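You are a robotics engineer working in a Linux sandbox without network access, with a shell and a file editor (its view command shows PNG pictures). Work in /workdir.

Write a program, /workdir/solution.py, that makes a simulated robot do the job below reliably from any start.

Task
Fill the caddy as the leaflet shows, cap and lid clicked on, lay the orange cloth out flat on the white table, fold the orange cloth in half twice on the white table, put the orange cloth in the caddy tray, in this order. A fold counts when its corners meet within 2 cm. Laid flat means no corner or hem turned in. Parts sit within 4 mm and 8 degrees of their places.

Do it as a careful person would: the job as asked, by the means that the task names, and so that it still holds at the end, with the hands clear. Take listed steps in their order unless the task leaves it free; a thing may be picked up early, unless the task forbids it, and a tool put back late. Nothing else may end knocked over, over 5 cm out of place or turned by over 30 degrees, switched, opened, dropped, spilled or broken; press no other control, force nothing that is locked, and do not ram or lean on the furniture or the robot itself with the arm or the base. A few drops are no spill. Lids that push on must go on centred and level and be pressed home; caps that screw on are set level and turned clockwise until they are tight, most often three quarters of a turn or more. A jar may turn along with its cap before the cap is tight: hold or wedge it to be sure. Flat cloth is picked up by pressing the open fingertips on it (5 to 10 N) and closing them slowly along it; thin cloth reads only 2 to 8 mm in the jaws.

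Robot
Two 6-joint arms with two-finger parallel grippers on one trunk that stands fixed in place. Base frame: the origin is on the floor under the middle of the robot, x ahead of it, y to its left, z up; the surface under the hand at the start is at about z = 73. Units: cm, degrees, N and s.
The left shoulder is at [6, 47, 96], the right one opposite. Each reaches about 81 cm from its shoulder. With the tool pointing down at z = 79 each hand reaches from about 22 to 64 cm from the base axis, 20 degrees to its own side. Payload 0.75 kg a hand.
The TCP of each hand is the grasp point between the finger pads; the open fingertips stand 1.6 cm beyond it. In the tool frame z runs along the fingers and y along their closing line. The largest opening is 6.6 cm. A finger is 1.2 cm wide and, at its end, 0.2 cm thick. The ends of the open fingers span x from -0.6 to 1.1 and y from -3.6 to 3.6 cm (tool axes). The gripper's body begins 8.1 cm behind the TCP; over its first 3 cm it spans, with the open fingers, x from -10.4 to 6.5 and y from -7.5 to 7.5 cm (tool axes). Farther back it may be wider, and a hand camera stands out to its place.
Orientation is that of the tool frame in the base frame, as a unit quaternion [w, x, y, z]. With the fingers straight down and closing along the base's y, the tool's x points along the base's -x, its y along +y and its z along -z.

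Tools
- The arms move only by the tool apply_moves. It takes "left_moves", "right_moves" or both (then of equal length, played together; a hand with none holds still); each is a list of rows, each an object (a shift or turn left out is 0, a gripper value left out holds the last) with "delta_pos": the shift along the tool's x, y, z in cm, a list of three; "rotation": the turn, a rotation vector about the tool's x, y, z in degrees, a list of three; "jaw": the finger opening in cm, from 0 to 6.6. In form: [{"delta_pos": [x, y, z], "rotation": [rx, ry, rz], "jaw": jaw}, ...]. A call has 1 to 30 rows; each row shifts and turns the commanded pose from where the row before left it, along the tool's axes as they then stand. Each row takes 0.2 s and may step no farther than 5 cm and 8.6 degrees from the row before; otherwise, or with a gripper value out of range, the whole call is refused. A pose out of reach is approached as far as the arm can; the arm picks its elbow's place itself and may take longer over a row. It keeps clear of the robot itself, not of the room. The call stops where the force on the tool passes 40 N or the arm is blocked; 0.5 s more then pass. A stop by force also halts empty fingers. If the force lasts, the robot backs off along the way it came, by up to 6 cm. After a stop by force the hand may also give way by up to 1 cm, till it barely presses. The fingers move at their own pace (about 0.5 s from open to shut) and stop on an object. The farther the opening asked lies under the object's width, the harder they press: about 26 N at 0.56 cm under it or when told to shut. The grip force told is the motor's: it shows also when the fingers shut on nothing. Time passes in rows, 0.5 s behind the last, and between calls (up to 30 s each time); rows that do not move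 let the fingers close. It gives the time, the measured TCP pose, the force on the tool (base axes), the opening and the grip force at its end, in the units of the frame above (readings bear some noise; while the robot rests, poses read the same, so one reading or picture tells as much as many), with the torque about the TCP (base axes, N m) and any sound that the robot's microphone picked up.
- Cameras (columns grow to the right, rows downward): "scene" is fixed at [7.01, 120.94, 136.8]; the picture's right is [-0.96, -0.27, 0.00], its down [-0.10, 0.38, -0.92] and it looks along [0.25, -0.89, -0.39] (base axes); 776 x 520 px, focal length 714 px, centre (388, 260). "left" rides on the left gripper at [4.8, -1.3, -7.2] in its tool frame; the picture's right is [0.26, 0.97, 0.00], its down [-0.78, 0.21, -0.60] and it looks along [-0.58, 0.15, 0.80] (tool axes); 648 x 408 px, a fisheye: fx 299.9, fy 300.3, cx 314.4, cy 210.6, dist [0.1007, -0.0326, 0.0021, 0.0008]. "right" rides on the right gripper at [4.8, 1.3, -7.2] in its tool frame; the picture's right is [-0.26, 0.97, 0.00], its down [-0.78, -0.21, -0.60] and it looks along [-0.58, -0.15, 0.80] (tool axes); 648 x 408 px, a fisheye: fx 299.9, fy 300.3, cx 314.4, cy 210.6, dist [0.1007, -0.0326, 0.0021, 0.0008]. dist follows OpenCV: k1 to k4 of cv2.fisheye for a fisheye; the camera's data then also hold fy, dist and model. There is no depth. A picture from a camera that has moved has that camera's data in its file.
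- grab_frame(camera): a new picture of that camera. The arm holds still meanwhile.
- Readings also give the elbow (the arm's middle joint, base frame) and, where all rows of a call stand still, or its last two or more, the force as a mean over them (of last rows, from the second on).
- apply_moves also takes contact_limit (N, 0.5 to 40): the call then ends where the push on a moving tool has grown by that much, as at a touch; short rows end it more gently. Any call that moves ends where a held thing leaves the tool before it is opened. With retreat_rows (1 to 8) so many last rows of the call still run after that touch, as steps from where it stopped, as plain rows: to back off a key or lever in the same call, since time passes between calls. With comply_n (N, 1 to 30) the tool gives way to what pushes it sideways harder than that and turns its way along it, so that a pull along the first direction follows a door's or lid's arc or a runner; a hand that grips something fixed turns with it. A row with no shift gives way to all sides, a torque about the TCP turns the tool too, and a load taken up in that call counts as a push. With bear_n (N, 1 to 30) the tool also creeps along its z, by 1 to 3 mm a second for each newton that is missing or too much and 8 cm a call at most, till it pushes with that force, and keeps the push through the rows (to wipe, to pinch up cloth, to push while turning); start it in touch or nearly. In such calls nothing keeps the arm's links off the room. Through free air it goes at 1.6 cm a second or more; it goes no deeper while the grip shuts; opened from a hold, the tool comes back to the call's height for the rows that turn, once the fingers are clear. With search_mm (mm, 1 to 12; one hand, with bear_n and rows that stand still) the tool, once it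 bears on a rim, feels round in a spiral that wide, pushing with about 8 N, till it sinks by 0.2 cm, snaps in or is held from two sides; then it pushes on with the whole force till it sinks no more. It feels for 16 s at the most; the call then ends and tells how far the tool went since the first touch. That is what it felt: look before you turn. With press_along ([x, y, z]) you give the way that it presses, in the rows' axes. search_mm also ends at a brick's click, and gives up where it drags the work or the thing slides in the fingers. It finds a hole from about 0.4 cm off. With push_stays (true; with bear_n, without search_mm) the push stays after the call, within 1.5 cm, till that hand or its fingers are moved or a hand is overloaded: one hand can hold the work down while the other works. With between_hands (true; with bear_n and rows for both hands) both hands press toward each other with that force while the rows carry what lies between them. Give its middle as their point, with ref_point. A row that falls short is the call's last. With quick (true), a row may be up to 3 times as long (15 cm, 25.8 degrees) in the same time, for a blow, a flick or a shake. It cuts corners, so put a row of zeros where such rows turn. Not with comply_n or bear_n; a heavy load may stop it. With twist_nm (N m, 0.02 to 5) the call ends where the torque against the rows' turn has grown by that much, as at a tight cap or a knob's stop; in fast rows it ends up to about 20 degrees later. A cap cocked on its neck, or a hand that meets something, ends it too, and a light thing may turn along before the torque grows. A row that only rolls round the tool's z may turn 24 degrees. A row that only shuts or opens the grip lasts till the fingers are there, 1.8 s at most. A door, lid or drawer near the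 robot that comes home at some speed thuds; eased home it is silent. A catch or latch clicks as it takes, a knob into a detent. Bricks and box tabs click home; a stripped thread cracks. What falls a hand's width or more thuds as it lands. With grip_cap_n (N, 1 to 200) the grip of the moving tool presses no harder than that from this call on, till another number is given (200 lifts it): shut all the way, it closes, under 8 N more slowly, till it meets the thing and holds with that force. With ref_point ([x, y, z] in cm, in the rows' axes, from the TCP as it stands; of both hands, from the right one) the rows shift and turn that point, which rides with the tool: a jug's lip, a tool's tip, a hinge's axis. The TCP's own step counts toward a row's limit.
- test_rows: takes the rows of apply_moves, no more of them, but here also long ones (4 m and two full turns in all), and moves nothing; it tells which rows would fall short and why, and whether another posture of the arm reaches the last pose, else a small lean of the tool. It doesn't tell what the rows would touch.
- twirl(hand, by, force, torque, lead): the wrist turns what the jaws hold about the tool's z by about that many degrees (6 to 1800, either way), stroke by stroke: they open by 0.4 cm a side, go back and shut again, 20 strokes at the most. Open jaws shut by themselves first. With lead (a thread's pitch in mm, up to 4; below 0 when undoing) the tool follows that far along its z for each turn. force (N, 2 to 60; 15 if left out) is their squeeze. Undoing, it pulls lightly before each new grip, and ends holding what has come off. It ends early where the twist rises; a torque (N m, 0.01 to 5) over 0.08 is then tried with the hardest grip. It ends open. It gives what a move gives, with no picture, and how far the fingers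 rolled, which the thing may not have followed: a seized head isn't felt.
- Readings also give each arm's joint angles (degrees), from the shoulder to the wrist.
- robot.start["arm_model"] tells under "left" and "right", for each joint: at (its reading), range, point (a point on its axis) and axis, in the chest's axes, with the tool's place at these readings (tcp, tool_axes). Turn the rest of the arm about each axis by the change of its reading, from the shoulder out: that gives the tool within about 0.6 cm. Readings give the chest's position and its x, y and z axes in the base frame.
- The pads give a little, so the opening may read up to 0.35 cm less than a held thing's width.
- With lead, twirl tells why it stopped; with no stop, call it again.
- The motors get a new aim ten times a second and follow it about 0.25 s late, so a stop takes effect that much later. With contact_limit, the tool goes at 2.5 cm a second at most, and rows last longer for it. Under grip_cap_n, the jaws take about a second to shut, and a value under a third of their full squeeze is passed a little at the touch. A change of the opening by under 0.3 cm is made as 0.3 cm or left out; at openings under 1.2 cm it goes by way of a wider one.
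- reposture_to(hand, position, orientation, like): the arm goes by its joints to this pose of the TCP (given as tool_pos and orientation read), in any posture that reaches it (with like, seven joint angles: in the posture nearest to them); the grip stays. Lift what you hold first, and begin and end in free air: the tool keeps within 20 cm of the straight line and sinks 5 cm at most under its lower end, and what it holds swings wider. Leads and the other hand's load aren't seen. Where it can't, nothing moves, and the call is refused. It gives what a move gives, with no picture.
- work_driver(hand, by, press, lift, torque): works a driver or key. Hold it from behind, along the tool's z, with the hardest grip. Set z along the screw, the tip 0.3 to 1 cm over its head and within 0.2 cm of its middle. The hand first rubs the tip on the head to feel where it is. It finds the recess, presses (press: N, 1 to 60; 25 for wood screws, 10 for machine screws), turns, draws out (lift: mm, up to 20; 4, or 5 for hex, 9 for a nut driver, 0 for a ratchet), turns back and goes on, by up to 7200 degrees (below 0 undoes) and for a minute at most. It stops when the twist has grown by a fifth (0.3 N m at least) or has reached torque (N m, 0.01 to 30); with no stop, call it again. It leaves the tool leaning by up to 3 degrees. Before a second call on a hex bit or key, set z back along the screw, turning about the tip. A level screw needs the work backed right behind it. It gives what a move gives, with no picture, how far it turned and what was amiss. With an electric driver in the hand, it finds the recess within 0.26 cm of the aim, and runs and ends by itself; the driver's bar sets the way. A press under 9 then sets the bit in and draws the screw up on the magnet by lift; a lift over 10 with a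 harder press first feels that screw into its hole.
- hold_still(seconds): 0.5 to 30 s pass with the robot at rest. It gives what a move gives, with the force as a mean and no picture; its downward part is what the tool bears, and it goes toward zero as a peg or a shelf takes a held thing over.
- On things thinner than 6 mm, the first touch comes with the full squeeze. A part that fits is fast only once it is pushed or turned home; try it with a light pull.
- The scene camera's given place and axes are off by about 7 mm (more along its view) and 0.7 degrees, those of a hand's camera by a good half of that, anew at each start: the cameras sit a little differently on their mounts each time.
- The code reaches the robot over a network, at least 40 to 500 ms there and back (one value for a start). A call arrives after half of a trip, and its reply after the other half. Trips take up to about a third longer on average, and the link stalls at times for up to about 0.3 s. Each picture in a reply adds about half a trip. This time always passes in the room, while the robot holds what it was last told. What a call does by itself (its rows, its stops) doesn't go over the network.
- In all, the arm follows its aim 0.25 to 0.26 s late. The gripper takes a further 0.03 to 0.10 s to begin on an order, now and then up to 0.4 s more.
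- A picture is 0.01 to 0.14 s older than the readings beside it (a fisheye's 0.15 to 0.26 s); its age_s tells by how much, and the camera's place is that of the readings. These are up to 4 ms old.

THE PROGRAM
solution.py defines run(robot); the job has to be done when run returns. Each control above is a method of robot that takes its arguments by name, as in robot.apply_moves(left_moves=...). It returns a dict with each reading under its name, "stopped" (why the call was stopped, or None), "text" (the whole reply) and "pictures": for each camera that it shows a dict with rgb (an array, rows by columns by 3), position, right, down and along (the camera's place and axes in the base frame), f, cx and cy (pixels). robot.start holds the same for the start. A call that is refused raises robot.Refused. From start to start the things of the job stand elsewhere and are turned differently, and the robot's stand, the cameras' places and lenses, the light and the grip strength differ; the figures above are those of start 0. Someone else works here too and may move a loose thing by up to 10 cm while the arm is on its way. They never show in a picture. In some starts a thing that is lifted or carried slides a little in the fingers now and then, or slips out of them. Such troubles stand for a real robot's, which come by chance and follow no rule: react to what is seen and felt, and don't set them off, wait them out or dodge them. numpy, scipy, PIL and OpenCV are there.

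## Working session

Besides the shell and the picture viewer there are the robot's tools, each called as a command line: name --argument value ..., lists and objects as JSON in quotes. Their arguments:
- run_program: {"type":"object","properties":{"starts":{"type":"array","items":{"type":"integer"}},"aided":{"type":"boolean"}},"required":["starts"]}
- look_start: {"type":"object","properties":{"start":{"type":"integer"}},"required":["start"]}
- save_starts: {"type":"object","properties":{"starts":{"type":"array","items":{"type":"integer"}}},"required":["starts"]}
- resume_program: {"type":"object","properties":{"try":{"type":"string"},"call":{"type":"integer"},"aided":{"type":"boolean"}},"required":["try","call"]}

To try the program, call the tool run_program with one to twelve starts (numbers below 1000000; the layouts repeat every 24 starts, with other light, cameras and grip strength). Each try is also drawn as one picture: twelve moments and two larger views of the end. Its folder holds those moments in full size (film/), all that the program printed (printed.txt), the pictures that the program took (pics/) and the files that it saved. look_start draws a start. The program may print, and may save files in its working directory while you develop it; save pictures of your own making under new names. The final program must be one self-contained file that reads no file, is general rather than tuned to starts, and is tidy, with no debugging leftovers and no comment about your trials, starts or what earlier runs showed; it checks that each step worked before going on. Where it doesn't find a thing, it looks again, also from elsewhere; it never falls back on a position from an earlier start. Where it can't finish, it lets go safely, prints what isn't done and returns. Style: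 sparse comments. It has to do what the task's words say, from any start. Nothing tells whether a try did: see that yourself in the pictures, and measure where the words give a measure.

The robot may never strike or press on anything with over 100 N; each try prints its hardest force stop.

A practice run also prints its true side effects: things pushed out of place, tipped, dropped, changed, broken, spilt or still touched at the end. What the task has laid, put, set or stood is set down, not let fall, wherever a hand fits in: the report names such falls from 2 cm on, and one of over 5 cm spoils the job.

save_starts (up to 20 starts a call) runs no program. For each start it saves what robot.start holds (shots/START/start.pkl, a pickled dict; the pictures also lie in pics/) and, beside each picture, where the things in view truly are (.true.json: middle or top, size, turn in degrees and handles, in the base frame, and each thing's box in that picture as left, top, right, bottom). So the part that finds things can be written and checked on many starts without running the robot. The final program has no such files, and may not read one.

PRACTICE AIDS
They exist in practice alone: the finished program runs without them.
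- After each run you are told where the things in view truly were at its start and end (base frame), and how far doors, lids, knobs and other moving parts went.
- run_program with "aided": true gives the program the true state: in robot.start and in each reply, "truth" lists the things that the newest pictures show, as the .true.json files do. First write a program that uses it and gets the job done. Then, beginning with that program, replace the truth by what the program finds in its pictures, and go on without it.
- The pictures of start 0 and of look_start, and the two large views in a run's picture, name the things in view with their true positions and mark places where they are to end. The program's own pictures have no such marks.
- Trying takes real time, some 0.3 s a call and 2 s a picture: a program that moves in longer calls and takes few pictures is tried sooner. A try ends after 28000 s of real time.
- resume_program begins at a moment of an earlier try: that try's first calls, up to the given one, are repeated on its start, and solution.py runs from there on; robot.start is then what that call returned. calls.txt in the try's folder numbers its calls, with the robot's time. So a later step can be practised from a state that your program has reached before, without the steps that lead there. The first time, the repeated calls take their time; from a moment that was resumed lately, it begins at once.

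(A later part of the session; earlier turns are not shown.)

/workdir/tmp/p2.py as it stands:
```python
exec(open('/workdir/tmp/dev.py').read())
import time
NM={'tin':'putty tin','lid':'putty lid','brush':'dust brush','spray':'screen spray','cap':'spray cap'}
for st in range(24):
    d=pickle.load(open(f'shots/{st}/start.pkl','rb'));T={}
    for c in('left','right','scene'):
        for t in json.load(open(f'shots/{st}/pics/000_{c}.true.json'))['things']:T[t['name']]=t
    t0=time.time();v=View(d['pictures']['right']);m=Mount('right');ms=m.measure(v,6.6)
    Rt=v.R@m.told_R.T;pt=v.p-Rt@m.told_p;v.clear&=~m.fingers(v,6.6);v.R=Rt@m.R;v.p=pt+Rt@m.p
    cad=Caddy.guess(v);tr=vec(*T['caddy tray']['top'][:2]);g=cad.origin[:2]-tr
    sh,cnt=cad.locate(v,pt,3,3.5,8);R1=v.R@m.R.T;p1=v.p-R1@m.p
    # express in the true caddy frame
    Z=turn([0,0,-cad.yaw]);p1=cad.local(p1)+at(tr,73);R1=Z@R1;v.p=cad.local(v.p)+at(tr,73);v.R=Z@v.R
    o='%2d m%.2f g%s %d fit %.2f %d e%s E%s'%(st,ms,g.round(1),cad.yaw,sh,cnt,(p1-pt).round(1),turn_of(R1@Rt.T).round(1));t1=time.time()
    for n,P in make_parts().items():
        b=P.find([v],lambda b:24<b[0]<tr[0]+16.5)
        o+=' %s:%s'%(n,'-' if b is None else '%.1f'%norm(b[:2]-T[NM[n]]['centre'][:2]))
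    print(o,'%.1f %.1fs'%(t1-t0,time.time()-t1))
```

```bash
cd /workdir && cat src/i_fill.py exp/common.py exp/p2.py
```

```text
# ---------------------------------------------------------------- filling the caddy

class Hold:
    """A part in a hand: its base and its axis in the tool frame."""

    def __init__(self, arm, part):
        q = arm.now
        self.arm, self.part, self.pitch = arm, part, norm(q[4:])
        if part.foot:
            part.bands, part.foot = [(*part.bands[0][:2], 0.0, *part.bands[0][3:])], 0.0
        self.base, self.axis = (part.base - q[:3]) @ axes(q) * [1, 0, 1], unit(UP @ axes(q) * [1, 0, 1])

    def world(self):
        q = self.arm.now
        return q[:3] + axes(q) @ self.base, axes(q) @ self.axis

    def pose(self, base, yaw, up=UP):
        """The hand's pose that stands the part on a point."""
        R = attitude(yaw, self.pitch * toward(yaw))
        R = Rotation.align_vectors([up], [R @ self.axis])[0].as_matrix() @ R
        return self.arm.as_pose(base - R @ self.base, R)

    def measure(self, view):
        """Follows the part if it has shifted in the fingers."""
        q = self.arm.now
        best = self.part.fit(view, *self.world(), [0.15, 0.1, 0.15, 0.7, 1, 0.1], axes(q))
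        trial, least = best, max(best[2] + 0.1, 0.55)
        for _ in range(3 if best[2] < 0.88 else 0):
            trial = self.part.fit(view, *trial[:2], [0.3, 0.1, 0.5, 1, 5, 0.1], axes(q))
            if trial[2] > least:
                best, least = trial, trial[2]
        old = self.base, self.axis
        if best[2] > 0.55:
            self.base, self.axis = (best[0] - q[:3]) @ axes(q), best[1] @ axes(q)
        note('     in hand %.2f' % best[2], self.base - old[0], np.degrees(self.axis - old[1]).round(1))

    def kept(self):
        return abs(self.arm.gap - 2 * self.part.radius + 0.1) < 0.5


class Filling:
    def __init__(self, cell):
        self.cell, self.left, self.right = cell, cell.left, cell.right

    def on_table(self, base):
        return 20 < base[0] < self.cell.caddy.origin[0] + 19 and abs(base[1]) < 62

    def seek(self, part, views):
        found = part.find(views, self.on_table)
        part.base = part.base if found is None else found
        return found is not None

    def search(self, part):
        """Looks for a part from above, first where it was last seen."""
        spots = [vec(36, y) for y in (-30, -8, 14, -46)]
        if part.base is not None:
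            spots.insert(0, part.base[:2])
        views, part.base = [], None
        for spot in spots:
            arm = self.left if spot[1] > -2 else self.right
            views.append(self.cell.look_from(arm, arm.viewing(at(spot, TABLE), 36, arm.azimuth(spot))))
            if self.seek(part, views):
                note(self.cell.robot.n, '  found', part.name, part.base)
                return
        raise Trouble('the %s was not found' % part.name)

    def best_yaw(self, arm, pose_for, gap, balls, around=165):
        """The yaw at which the hand has most room to come straight down to a pose, or None."""
        best = (0.2, None)
        azimuth = arm.azimuth(pose_for(0))
        for off in range(-around, around + 1, 15):
            q = pose_for(azimuth + off)
            spare = min(arm.spare(q), arm.spare(raised(q, 4)))
            if spare > 0.8:
                room = min(clearance(raised(q, z), gap, balls) for z in (0, 2.5, 5, 8))
                best = max(best, (min(room, 2) + 0.1 * min(spare, 3) - 0.002 * abs(off), azimuth + off), key=lambda b: b[0])
        return best[1]

    def plan_grasp(self, arm, part, goal):
        """A grasp from which the part can also be stood on the goal, or None."""
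        balls = self.cell.obstacles(part)
        for pitch in range(8, 39, 3):
            def grasp(yaw, base=part.base):
                return tip_pose(base + part.grip * UP, yaw, pitch * toward(yaw))

            if min(arm.spare(grasp(arm.azimuth(goal), goal + z * UP)) for z in (0, 5)) > 1.8:
                yaw = self.best_yaw(arm, grasp, part.opening, balls)
                if yaw is not None:
                    return grasp(yaw)
        return None

    def travel(self, arm, q, part=None, **options):
        """Goes to a pose above everything on the way. A held part is carried no higher than need be."""
        high = TABLE + 14.5
        if part:
            balls, path = self.cell.obstacles(part), np.linspace(arm.tip, tip_of(q), 20)
            near = np.linalg.norm(balls[:, None, :2] - path[:, :2], axis=2).min(1) - balls[:, 3] < 6
            high = min(high, (balls[near, 2] + balls[near, 3]).max(initial=TABLE + 4) + 2.5) + part.grip
        return arm.fly(raised(arm.aim, max(0, high - arm.tip[2])), raised(q, max(0, high - tip_of(q)[2])), q, **options)

    def let_go(self, arm, part):
        arm.go(raised(arm.aim, 0.2), jaw=min(6.6, 2 * part.radius + 2), rest=2)
        arm.creep(raised(arm.now, part.height - part.grip + 2.5), 1.5, False)

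    def pick(self, arm, part, q):
        """Grips a part. Gives the hold, or None if the grasp has to be planned anew."""
        expected, over = part.base, part.height - part.grip + 2.5
        self.cell.park(*[other for other in self.cell.arms if other is not arm])
        self.travel(arm, q + np.r_[-2 * toward(q[3]), over + 1.5, 0, 0, 0], jaw=part.opening)
        if not self.seek(part, [arm.look()]):
            note(self.cell.robot.n, '  NOT SEEN', part.name)
            return self.search(part)
        note(self.cell.robot.n, '  pick', arm.side, part.name, q.round(), 'seen', part.base - expected)
        if norm(part.base - expected) > 2.5:
            return None
        q[:3] += part.base - expected
        arm.go(raised(q, over))
        arm.settle(raised(q, 0.3), 0.3, 2)
        for _ in range(2):
            view = arm.look()
            base, _, share = max((part.fit(view, part.base + 0.3 * at(toward(q[3]), 0) * k, UP, [0.5, 0.5, 0.25, 0.1, 0.1, 0.1])
                                  for k in (0, -1, 1)), key=lambda fit: fit[2])
            note('     close %.2f' % share, base - part.base, 'miss', base + part.grip * UP - arm.tip)
            if share < 0.4:
                arm.go(raised(q, over))
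                return None
            q[:3] += base - part.base
            part.base = base
            miss = tip_of(q) - arm.tip
            if norm(miss[:2]) < 0.2 and abs(miss[2]) < 0.25:
                break
            arm.settle(q, 0.15, 2)
            if norm(miss[:2]) < 0.4 and share > 0.7:
                break
        arm.jaw(0, rest=2)
        hold = Hold(arm, part)
        note('     gap', arm.gap, hold.base, hold.axis)
        if not hold.kept():
            self.let_go(arm, part)
            return None
        arm.creep(raised(arm.now, 3.5), 1.0, False)
        return hold

    def sight_caddy(self, hold, slack):
        view = hold.arm.look()
        hold.measure(view)
        hold.part.hide(view, *hold.world())
        for part in self.cell.parts:
            if part.placed:
                part.hide(view, part.base, UP, max(0, Caddy.SOCKETS[part.socket][4] - part.seat))
        seen = self.cell.caddy.seen_in(view, slack, 0.7)
        if seen:
            self.cell.set_caddy(seen)
            note(self.cell.robot.n, '    caddy %.2f' % seen.share, seen.count, seen.origin, turn_of(seen.R), 'off', self.off(hold),
                 np.degrees(hold.world()[1] @ seen.R)[:2].round(1))
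        return seen is not None and seen.share > 0.55

    def off(self, hold):
        """How far a held part is from its seat, in the caddy's axes."""
        return (hold.world()[0] - self.cell.caddy.place_of(hold.part, hold.part.seat)) @ self.cell.caddy.R

    def bring(self, hold):
        """Carries a part to above its place. Gives the yaw of the hand, or None if the part is lost."""
        arm, part, cell = hold.arm, hold.part, self.cell
        for _ in range(3):
            seat = cell.caddy.place_of(part, part.seat)
            balls = cell.obstacles(part)
            balls = balls[np.linalg.norm(balls[:, :2] - seat[:2], axis=1) > 3.1]
            for hold.pitch in hold.pitch + vec(0, 4, 8, 13, 18):
                yaw = self.best_yaw(arm, lambda yaw: hold.pose(seat, yaw), min(6.6, 2 * part.radius + 2), balls, 45)
                if yaw is not None:
                    break
            else:
                raise Trouble('the place of the %s is out of reach' % part.name)
            note('  bring', part.name, 'yaw', yaw, 'pitch', hold.pitch)
            self.travel(arm, hold.pose(cell.caddy.place_of(part, part.entry + 3.5), yaw), part)
            if not hold.kept():
                return None
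            if self.sight_caddy(hold, 1.5):
                return yaw
            note('  CADDY NOT SEEN')
            cell.find_caddy(arm, hold)
        raise Trouble('the caddy could not be made out')

    def insert(self, hold):
        """Lowers a part into its place and presses it home. Tells whether it got there."""
        arm, part, cell = hold.arm, hold.part, self.cell
        depth, clicks = part.entry - part.seat, part.name != part.socket
        sunk = max(depth - 1.3, 0.1)

        def above(height):
            return hold.pose(cell.caddy.place_of(part, part.seat + height), yaw, cell.caddy.R[:, 2])

        def inside():
            return self.off(hold)[2] < sunk + 0.45 and norm(self.off(hold)[:2]) < 0.9 and hold.kept()

        def state(label):
            note(cell.robot.n, '    ', label, self.off(hold), np.degrees(hold.world()[1])[:2].round(1), arm.gap, arm.force.round(),
                 [l[-20:] for l in cell.heard.split('\n') if l.startswith('heard') or 'first touch' in l])

        yaw = None
        for attempt in range(6):
            yaw = self.bring(hold) if yaw is None else yaw
            if yaw is None:
                return False
            arm.settle(above(depth + 1.0), 0.3, 2)
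            if not hold.kept():
                return False
            if not self.sight_caddy(hold, 0.4):
                yaw = None
                continue
            if norm(self.off(hold)[:2]) > 0.5:
                arm.settle(above(depth + 1.0), 0.2, 2)
                self.sight_caddy(hold, 0.4)
            arm.settle(above(depth + 0.4), 0.1)
            state('poised')
            cell.clicked = False
            arm.creep(above(sunk), 0.3, False)
            state('lowered')
            if not inside() and not cell.clicked:
                if not arm.press(9, rest=4, search_mm=3 + attempt // 2):
                    arm.unload()
                state('searched')
            if inside() and not clicks and self.off(hold)[2] > 0.6:
                arm.creep(raised(arm.now, 0.1 - self.off(hold)[2]), 0.5, False)
                state('seated')
            elif inside() and clicks and not cell.clicked:
                arm.creep(raised(arm.now, -0.9 - self.off(hold)[2]), 0.3, False)
                state('pushed')
                arm.unload()
            if cell.clicked or self.off(hold)[2] < 1.2 and inside():
                self.let_go(arm, part)
                return not clicks or cell.clicked or self.press_home(part, above(0))
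            arm.creep(raised(arm.now, depth + 1.3 - self.off(hold)[2]), 0.8, False)
        raise Trouble('the %s would not go into its place' % part.name)

    def press_home(self, part, q):
        """Presses on top of a lid or cap with both fingertips. Tells whether it clicked."""
        arm = self.right
        top = tip_pose(self.cell.caddy.place_of(part, part.seat + part.height), q[3], q[4:])
        arm.go(raised(top, 2.5), jaw=1.2 * part.radius, rest=1)
        arm.settle(raised(top, 1.1), 0.2)
        arm.creep(raised(top, -0.5), 0.4, False)
        if not self.cell.clicked:
            arm.press(28, rest=5)
        note(self.cell.robot.n, '    pressed home', self.cell.clicked, arm.tip - tip_of(top))
        arm.unload()
        arm.creep(raised(arm.now, 3), 1.5, False)
        return self.cell.clicked

    def relay(self, part):
        """The left hand brings a part within the right hand's reach."""
        balls, arm = self.cell.obstacles(part), self.left
        spots = [vec(x, y, TABLE) for x in range(30, 42, 2) for y in range(-10, 2, 2)]
        spot = max(spots, key=lambda p: min(7, (np.linalg.norm(balls[:, :2] - p[:2], axis=1) - balls[:, 3]).min())
                   - 0.05 * norm(p - vec(32, -5, TABLE)))
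        q = self.plan_grasp(arm, part, spot)
        note('  relay', part.name, spot, q)
        if q is None:
            raise Trouble('the %s is out of reach' % part.name)
        hold = self.pick(arm, part, q)
        if not hold:
            return
        yaw = self.best_yaw(arm, lambda yaw: hold.pose(spot, yaw), part.opening, balls)
        self.travel(arm, hold.pose(spot + 3 * UP, yaw), part)
        if hold.kept():
            hold.measure(arm.look())
            arm.settle(hold.pose(spot + 0.7 * UP, yaw), 1, 1)
            arm.creep(hold.pose(spot - 0.4 * UP, yaw), 0.4, False)
            note('  relayed', hold.world())
            self.let_go(arm, part)
        part.base = at(hold.world()[0], TABLE)

    def put(self, part):
        for _ in range(7):
            q = self.plan_grasp(self.right, part, self.cell.caddy.place_of(part, part.seat))
            if q is None:
                self.relay(part)
                continue
            hold = self.pick(self.right, part, q)
            if hold and self.insert(hold):
                part.base, part.placed = self.cell.caddy.place_of(part, part.seat), True
                return
            if hold:
                note(self.cell.robot.n, '  LOST', part.name, self.right.tip)
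                part.base = at(self.right.tip, TABLE)
                self.search(part)
        raise Trouble('the %s could not be taken' % part.name)

    def fill(self):
        for part in self.cell.parts:
            self.seek(part, self.cell.views)
        for part in self.cell.parts:
            if part.base is None:
                self.search(part)
        for part in self.cell.parts:
            self.put(part)

import pickle, time, os


class Logged:
    def __init__(self, robot):
        self._r = robot; self.start = robot.start; self.Refused = robot.Refused
        self._f = open('log.pkl', 'wb'); self.n = 0; self.t0 = time.time(); self.last = robot.start; self.truth = {}
        self._dump('start', {}, robot.start)
    def _dump(self, name, kw, r):
        r = dict(r)
        for t in r.get('truth') or []: self.truth[t['name']] = t
        if r.get('pictures'):
            r['pictures'] = {c: dict(p, rgb=None) for c, p in r['pictures'].items()}
        pickle.dump((self.n, name, kw, r, time.time() - self.t0), self._f); self._f.flush()
    def __getattr__(self, name):
        fn = getattr(self._r, name)
        def call(**kw):
            r = fn(**kw); self.n += 1; self.last = r
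            self._dump(name, kw, r)
            if r.get('stopped') or 'out of reach' in r['text']: note(self.n, 'STOP', (r.get('stopped') or '')[:90] or [l for l in r['text'].split(chr(10)) if 'out of reach' in l][0][:20])
            return r
        return call

np.set_printoptions(precision=2, suppress=True, linewidth=170)
START = int(os.getcwd().split('start')[-1]) if 'start' in os.getcwd() else -1



_notes = open('notes.txt', 'w')
def note(*a):
    print(*[round(float(x), 2) if isinstance(x, (float, np.floating)) else x for x in a], file=_notes, flush=True)


def calibrate(c):
    """aided: caddy from the truth"""
    robot = c.robot
    t = robot.truth['caddy tray']; c.caddy = Caddy(t['top'][:2], t['yaw'] + 90)
    c.sight(c.right, c.first[c.right], 1.5, 3.5, 8)
    c.park(c.left)
    for arm in (c.right, c.left):
        o = c.caddy.world([3, 0, 0])
        arm.go(c.facing(arm, vec(28, o[1] if arm is c.right else max(o[1] + 22, -8), 102), o), rest=1)
        v = arm.look()
        t = robot.truth['caddy tray']; c.caddy = Caddy(t['top'][:2], t['yaw'] + 90)
        ok = c.sight(arm, v, 0.6, 3.5, 8); arm.shift = np.zeros(3); v = arm.placed(v)
        c.sight(arm, v, 0.1, 2.0, 4)
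        note(arm.side[0].upper(), ok, turn_of(arm.twist), arm.shift)
        c.park(arm)


def clear_parts(c):
    o = c.caddy.origin; last = None
    for n in ['screen spray', 'putty tin', 'spray cap', 'putty lid']:
        t = c.robot.truth.get(n)
        if t is None or t['centre'][1] < o[1] + 7: continue
        p = vec(*t['centre']); z = 77 if n == 'screen spray' else 72.9
        arm = c.right if p[1] < 0 else c.left
        if last not in (None, arm): c.park(last)
        last = arm
        q = arm.tip_at(at(p, z)); arm.go(raised(q, 14), raised(q, 3), q, jaw=6.6, step=4.8); arm.jaw(0, rest=1)
        g = arm.tip_at(vec(o[0] - 24, p[1], z + 14), None)
        arm.go(raised(q, 12), g, step=4.8); arm.jaw(6.6)


def cloth(robot):
    t = robot.truth['orange cloth']
    return np.array(t['own_corners']), t


def aided_room(c):
    T = c.robot.truth; tb = T['white table']['top']; o = c.caddy.origin
    front = tb[0] - 32
    balls = [(16.5 - 2, y, 81, 2) for y in np.arange(-50, 50, 2.)]
    for e in (-9.2, 9.2):
        for u in np.arange(-9.2, 9.3, 1.0): balls += [(*c.caddy.world([u, e, 1.7]), 0.5), (*c.caddy.world([e, u, 1.7]), 0.5)]
    for (x, y, ri, ro, top), h in zip(Caddy.SOCKETS.values(), (4.6, 11.6, 11)):
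        balls += [(*c.caddy.world([x, y, z]), ro) for z in np.arange(1, h - ro + 0.5, 1.0)]
    balls += [(front + 38 + 0.49 * h + 1, y, 73 + h, 1) for y in np.arange(o[1] - 10, o[1] + 44, 2) for h in np.arange(0, 27, 2)]
    balls += [(front + 25.4, o[1] + 74, 73, 11)]
    balls = np.array(balls)
    c.obstacles = lambda: balls
    c.free_table = lambda: (front, front + 37.5, o[1] + 9.5, o[1] + 62)

def run(robot):
    robot = Logged(robot)
    try:
        c = Cell(robot)
        Arm.note_settle = lambda self, miss, wanted: note('        creep', miss, 'wanted', wanted.round(1), 'sag', self.sag.round(1))
        c.calibrate()
        sh, x = c.fit_note
        note('caddy', c.caddy.origin[:2], c.caddy.yaw, sh, x[3:15].round(1), np.abs(x[15:]).max())
        Filling(c).fill()
        c.park(c.right)
        note('DONE', robot.last['time'])
    except Exception:
        import traceback; note(traceback.format_exc())
```

```bash
cd /workdir && for s in 4 8 21 36; do echo "=== $s"; grep -v creep runs/030_start$s/notes.txt | tail -45 | cut -c1-190; done
```

```text
=== 4
caddy [ 45.31 -20.15] -0.43 0.91 [ 0.1 -0.3  0.1  0.9 -3.1 -0.6 -0.5 -0.1  0.5 -2.8  0.5  6.8] 0.23
13   pick right tin [ 29. -29.  77. 128.  -5.   6.] seen [-0.38  0.15  0.03]
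     close 0.58 [ 0.04 -0.05  0.21] miss [-0.02 -0.23 -0.23]
     close 0.58 [ 0.01  0.01 -0.  ] miss [-0.02 -0.01  0.08]
     gap 4.2 [0.52 0.   3.45] [-0.14 -0.   -0.99]
  bring tin yaw 22.11 pitch 8.0
21 STOP stopped in row 11 (right hand): the held thing left the tool; the commanded pose is now th
21   LOST tin [ 46.46 -26.75  81.69]
Traceback (most recent call last):
  File "solution.py", line 1357, in run
    Filling(c).fill()
    ~~~~~~~~~~~~~~~^^
  File "solution.py", line 1264, in fill
    self.put(part)
    ~~~~~~~~^^^^^^
  File "solution.py", line 1254, in put
    self.search(part)
    ~~~~~~~~~~~^^^^^^
  File "solution.py", line 1032, in search
    raise Trouble('the %s was not found' % part.name)
<run_path>.Trouble: the tin was not found

=== 8
     in hand 0.86 [-0.16 -0.06 -0.04] [ 0.  -0.2 -0. ]
44     caddy 0.90 155 [ 45.52 -29.95  73.38] [ 0.13 -0.23  1.13] off [-0.37 -0.25  4.52] [ 0.3 -0.2]
     in hand 0.98 [ 0.05  0.04 -0.05] [ 0.4  0.  -0.1]
47     caddy 0.91 148 [ 45.59 -29.98  73.4 ] [ 0.15 -0.26  1.2 ] off [0.11 0.11 1.86] [-0.1  0.3]
50      poised [-0.08 -0.07  1.25] [ 0.  -0.2] 4.62 [-2. -1. -2.] []
51      lowered [0.09 0.02 0.39] [-0.7  0.1] 4.62 [ 1. -0.  1.] []
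52      pushed [ 0.16 -0.03 -0.07] [-0.9  0.4] 4.62 [-6. -2. 10.] []
53 STOP stopped in row 2 (right hand): the force on the tool changed by as much as was asked; the 
59     pressed home True [ 0.47  0.01 -0.05]
60 STOP stopped in row 1 (right hand): the force on the tool changed by as much as was asked; the 
63   pick right brush [ 31. -26.  80.  39.   6.   5.] seen [-0.02  0.06  0.02]
     close 0.71 [-0.3  -0.05  0.44] miss [-0.35  0.   -0.1 ]
     gap 1.15 [0.99 0.   6.25] [-0.14  0.   -0.99]
  bring brush yaw 48.39 pitch 8.03
     in hand 0.96 [ 0.    0.15 -0.72] [ 4.1  0.2 -0.4]
72     caddy 0.94 231 [ 45.59 -30.03  73.39] [-0.14 -0.2   1.33] off [-0.39 -0.19  7.33] [-3.1 -3.2]
     in hand 1.00 [ 0.03 -0.   -0.02] [ 0.  0. -0.]
75     caddy 0.94 190 [ 45.64 -30.06  73.42] [-0.23 -0.18  1.34] off [0.08 0.19 4.05] [-0.  -0.3]
78      poised [0.22 0.2  3.95] [-0.9 -0. ] 1.15 [ 2.  2. 13.] []
79      lowered [0.14 0.08 2.12] [-0.3 -0. ] 1.19 [ 0.  0. 15.] []
80      seated [0.29 0.21 1.08] [-0.4 -0.5] 1.15 [-2. -1. 23.] []
84   pick right spray [ 36. -15.  79.  47.   5.   6.] seen [-0.02  0.09  0.02]
     close 0.86 [-0.23  0.    0.42] miss [0.   0.23 0.48]
     gap 3.04 [0.79 0.   5.94] [-0.13 -0.   -0.99]
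  bring spray yaw 54.14 pitch 7.69
     in hand 1.00 [-0.    0.02 -0.04] [ 0.  0. -0.]
93     caddy 0.96 131 [ 45.64 -30.05  73.48] [-0.45 -0.17  1.34] off [0.4  0.05 7.31] [-0.7 -0.6]
     in hand 1.00 [-0.   -0.   -0.02] [ 0.1  0.1 -0. ]
95     caddy 0.88 135 [ 45.65 -29.96  73.45] [-0.31 -0.2   1.31] off [-0.25  0.07  4.01] [ 0.1 -0.5]
98      poised [0.14 0.06 3.32] [-0.4  0.1] 3.04 [ 7.  3. -1.] []
99      lowered [-0.04 -0.09  1.79] [-0.2  0.3] 3.04 [0. 0. 1.] []
100      seated [-0.03 -0.05  0.23] [-0.3  0.3] 3.04 [1. 1. 2.] []
104   pick right cap [38. -7. 76. 51.  5.  6.] seen [-0.09  0.35  0.23]
     close 1.00 [-0.08  0.    0.22] miss [-0.14 -0.05 -0.11]
     gap 2.9 [0.66 0.   2.7 ] [-0.14 -0.   -0.99]
  bring cap yaw 54.14 pitch 8.03
     in hand 0.91 [ 0.04 -0.01 -0.08] [ 0.2 -0.2 -0. ]
112     caddy 0.89 91 [ 45.67 -30.06  73.47] [-0.41 -0.24  1.28] off [-0.21 -0.02  5.89] [ 0.  -0.5]
     in hand 0.93 [0.   0.01 0.01] [ 0.2 -0.3 -0. ]
115     caddy 0.80 92 [ 45.65 -30.    73.45] [-0.45 -0.19  1.14] off [-0.17  0.07  3.25] [ 0.1 -0.4]
116      poised [ 0.02 -0.04  2.75] [-0.3  0.4] 2.9 [-4. -3.  0.] []
117      lowered [ 0.05 -0.04  0.73] [0.1 0.6] 2.9 [-0. -1.  2.] []
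118      pushed [ 0.35  0.17 -0.06] [-0.8  0.3] 2.87 [-0.  0.  9.] []
119 STOP stopped in row 2 (right hand): the force on the tool changed by as much as was asked; the 
DONE 204.5
=== 21
91      poised [ 0.11 -0.01  3.45] [-0.4  0.6] 3.08 [10.  4. -2.] []
92      lowered [0.42 0.06 3.15] [-1.2  0.5] 3.08 [-1.  0. 12.] []
94 STOP stopped in row 2 (right hand): the force on the tool changed by as much as was asked; the 
94      searched [0.46 0.03 3.01] [-1.8  0.6] 3.06 [-2. -0.  3.] []
     in hand 0.97 [-0.04 -0.01 -0.03] [ 0.1  0.  -0. ]
98     caddy 0.60 130 [ 51.53 -30.31  73.14] [ 0.03 -0.41  1.63] off [0.02 0.11 4.51] [-0.1  0.8]
100      poised [ 0.08 -0.    3.5 ] [-0.2 -0.4] 3.04 [-8. -3. -1.] []
101      lowered [0.54 0.04 3.21] [-1.9 -0.2] 3.06 [ 2.  0. 14.] []
103 STOP stopped in row 2 (right hand): the force on the tool changed by as much as was asked; the 
103      searched [0.34 0.08 3.08] [-2.  0.] 3.06 [-1. -1.  3.] []
     in hand 0.94 [-0.14 -0.03  0.07] [ 0.9  0.2 -0.2]
106     caddy 0.76 158 [ 51.49 -30.19  73.39] [-0.75 -0.59  1.39] off [ 0.2  -0.31  3.76] [-0.6 -0.3]
109      poised [-0.05  0.22  3.41] [-0.9  0.5] 3.06 [ 9.  5. -2.] []
110      lowered [0.05 0.11 2.7 ] [-0.9  0.5] 3.06 [-3.  1.  9.] []
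111 STOP stopped in row 4 (right hand): it sank and bears again, or is held from two sides; the com
111      searched [ 0.25  0.08 -0.11] [-3.  -0.5] 3.06 [-2. -1.  3.] ['[0.02, -0.15, -2.79]']
115   pick right cap [ 33. -13.  76.  22.  13.   5.] seen [0.43 0.42 0.25]
     close 0.85 [-0.06  0.02  0.23] miss [-0.17  0.16  0.28]
     gap 2.84 [ 0.77 -0.    2.58] [-0.25 -0.   -0.97]
  bring cap yaw 51.9 pitch 14.52
     in hand 0.91 [ 0.06 -0.01 -0.03] [-0.  -0.1  0. ]
  CADDY NOT SEEN
  bring cap yaw 52.16 pitch 14.52
     in hand 0.89 [ 0.02  0.01 -0.02] [-0.1  0.   0. ]
  CADDY NOT SEEN
  bring cap yaw 52.17 pitch 14.52
     in hand 0.87 [ 0.02 -0.01 -0.01] [ 0.  -0.1 -0. ]
  CADDY NOT SEEN
Traceback (most recent call last):
  File "solution.py", line 1357, in run
    Filling(c).fill()
    ~~~~~~~~~~~~~~~^^
  File "solution.py", line 1264, in fill
    self.put(part)
    ~~~~~~~~^^^^^^
  File "solution.py", line 1248, in put
    if hold and self.insert(hold):
                ~~~~~~~~~~~^^^^^^
  File "solution.py", line 1170, in insert
    yaw = self.bring(hold) if yaw is None else yaw
          ~~~~~~~~~~^^^^^^
  File "solution.py", line 1150, in bring
    raise Trouble('the caddy could not be made out')
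<run_path>.Trouble: the caddy could not be made out

=== 36
     in hand 0.91 [ 0.17 -0.   -0.23] [ 0.  0. -0.]
65     caddy 0.89 142 [ 50.65 -25.1   73.66] [0.23 0.21 2.07] off [-1.15 -0.23  3.76] [-1.  0.]
     in hand 0.86 [-0.    0.02 -0.  ] [ 0.3  0.2 -0. ]
68     caddy 0.83 103 [ 50.82 -24.74  73.4 ] [ 0.34 -0.01  2.2 ] off [-1.14  0.7   1.3 ] [ 0.1 -0.2]
     in hand 0.94 [-0.18  0.01 -0.06] [18.7  0.   0.3]
71     caddy 0.82 87 [ 50.77 -24.73  73.44] [0.43 0.05 2.13] off [-0.57 -0.75  0.73] [-15.7  -8.3]
74      poised [-0.54 -0.61  0.51] [-12.6  -4.1] 4.61 [ 5. -0.  9.] []
75      lowered [-0.36 -0.52  0.45] [-13.1  -4.4] 4.61 [-8. -6. 15.] []
76      pushed [-0.45 -0.55 -0.75] [-14.2  -4.8] 4.37 [ 3. -1. 12.] []
77 STOP stopped in row 2 (right hand): the force on the tool changed by as much as was asked; the 
84     pressed home True [-0.15  0.11  0.3 ]
85 STOP stopped in row 1 (right hand): the force on the tool changed by as much as was asked; the 
88   pick right brush [ 37. -22.  80.  40.   8.   7.] seen [-0.32  0.04  0.01]
     close 0.79 [-0.16 -0.11  0.49] miss [-0.06 -0.07  0.27]
     gap 1.19 [1.06 0.   6.25] [-0.19 -0.   -0.98]
  bring brush yaw 51.76 pitch 10.94
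     in hand 0.98 [ 0.07  0.14 -0.76] [ 4.4  0.4 -0.7]
97     caddy 0.95 230 [ 50.78 -25.08  73.67] [0.01 0.04 1.83] off [-0.51 -0.14  7.51] [-3.5 -3.1]
     in hand 0.90 [ 0.44  0.06 -0.23] [-3.5 -0.3  0.5]
100     caddy 0.89 157 [ 50.87 -25.06  73.78] [-0.04  0.23  1.82] off [-0.34 -0.05  3.88] [-0.5  1.5]
103      poised [-0.11 -0.03  3.34] [0.7 0.1] 1.19 [-5. -1. -1.] []
104      lowered [0.18 0.22 2.78] [-0.4 -0.5] 1.19 [-2.  0. 10.] []
105 STOP stopped in row 4 (right hand): it sank and bears again, or is held from two sides; the com
105      searched [-0.11 -0.22  0.78] [-3.5 -0.4] 1.19 [5. 2. 4.] ['-0.48, -0.41, -1.93]']
106      seated [-0.05 -0.21  0.78] [-3.7 -0.4] 1.19 [-8. -4. 12.] []
110   pick right spray [38. -9. 79. 50. 11. 13.] seen [ 0.48 -0.13  0.02]
     close 0.91 [-0.16 -0.05  0.48] miss [-0.18  0.29  0.42]
     gap 3.04 [ 1.53 -0.    5.85] [-0.29 -0.   -0.96]
Traceback (most recent call last):
  File "solution.py", line 1357, in run
    Filling(c).fill()
    ~~~~~~~~~~~~~~~^^
  File "solution.py", line 1264, in fill
    self.put(part)
    ~~~~~~~~^^^^^^
  File "solution.py", line 1248, in put
    if hold and self.insert(hold):
                ~~~~~~~~~~~^^^^^^
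  File "solution.py", line 1170, in insert
    yaw = self.bring(hold) if yaw is None else yaw
          ~~~~~~~~~~^^^^^^
  File "solution.py", line 1141, in bring
    raise Trouble('the place of the %s is out of reach' % part.name)
<run_path>.Trouble: the place of the spray is out of reach
```

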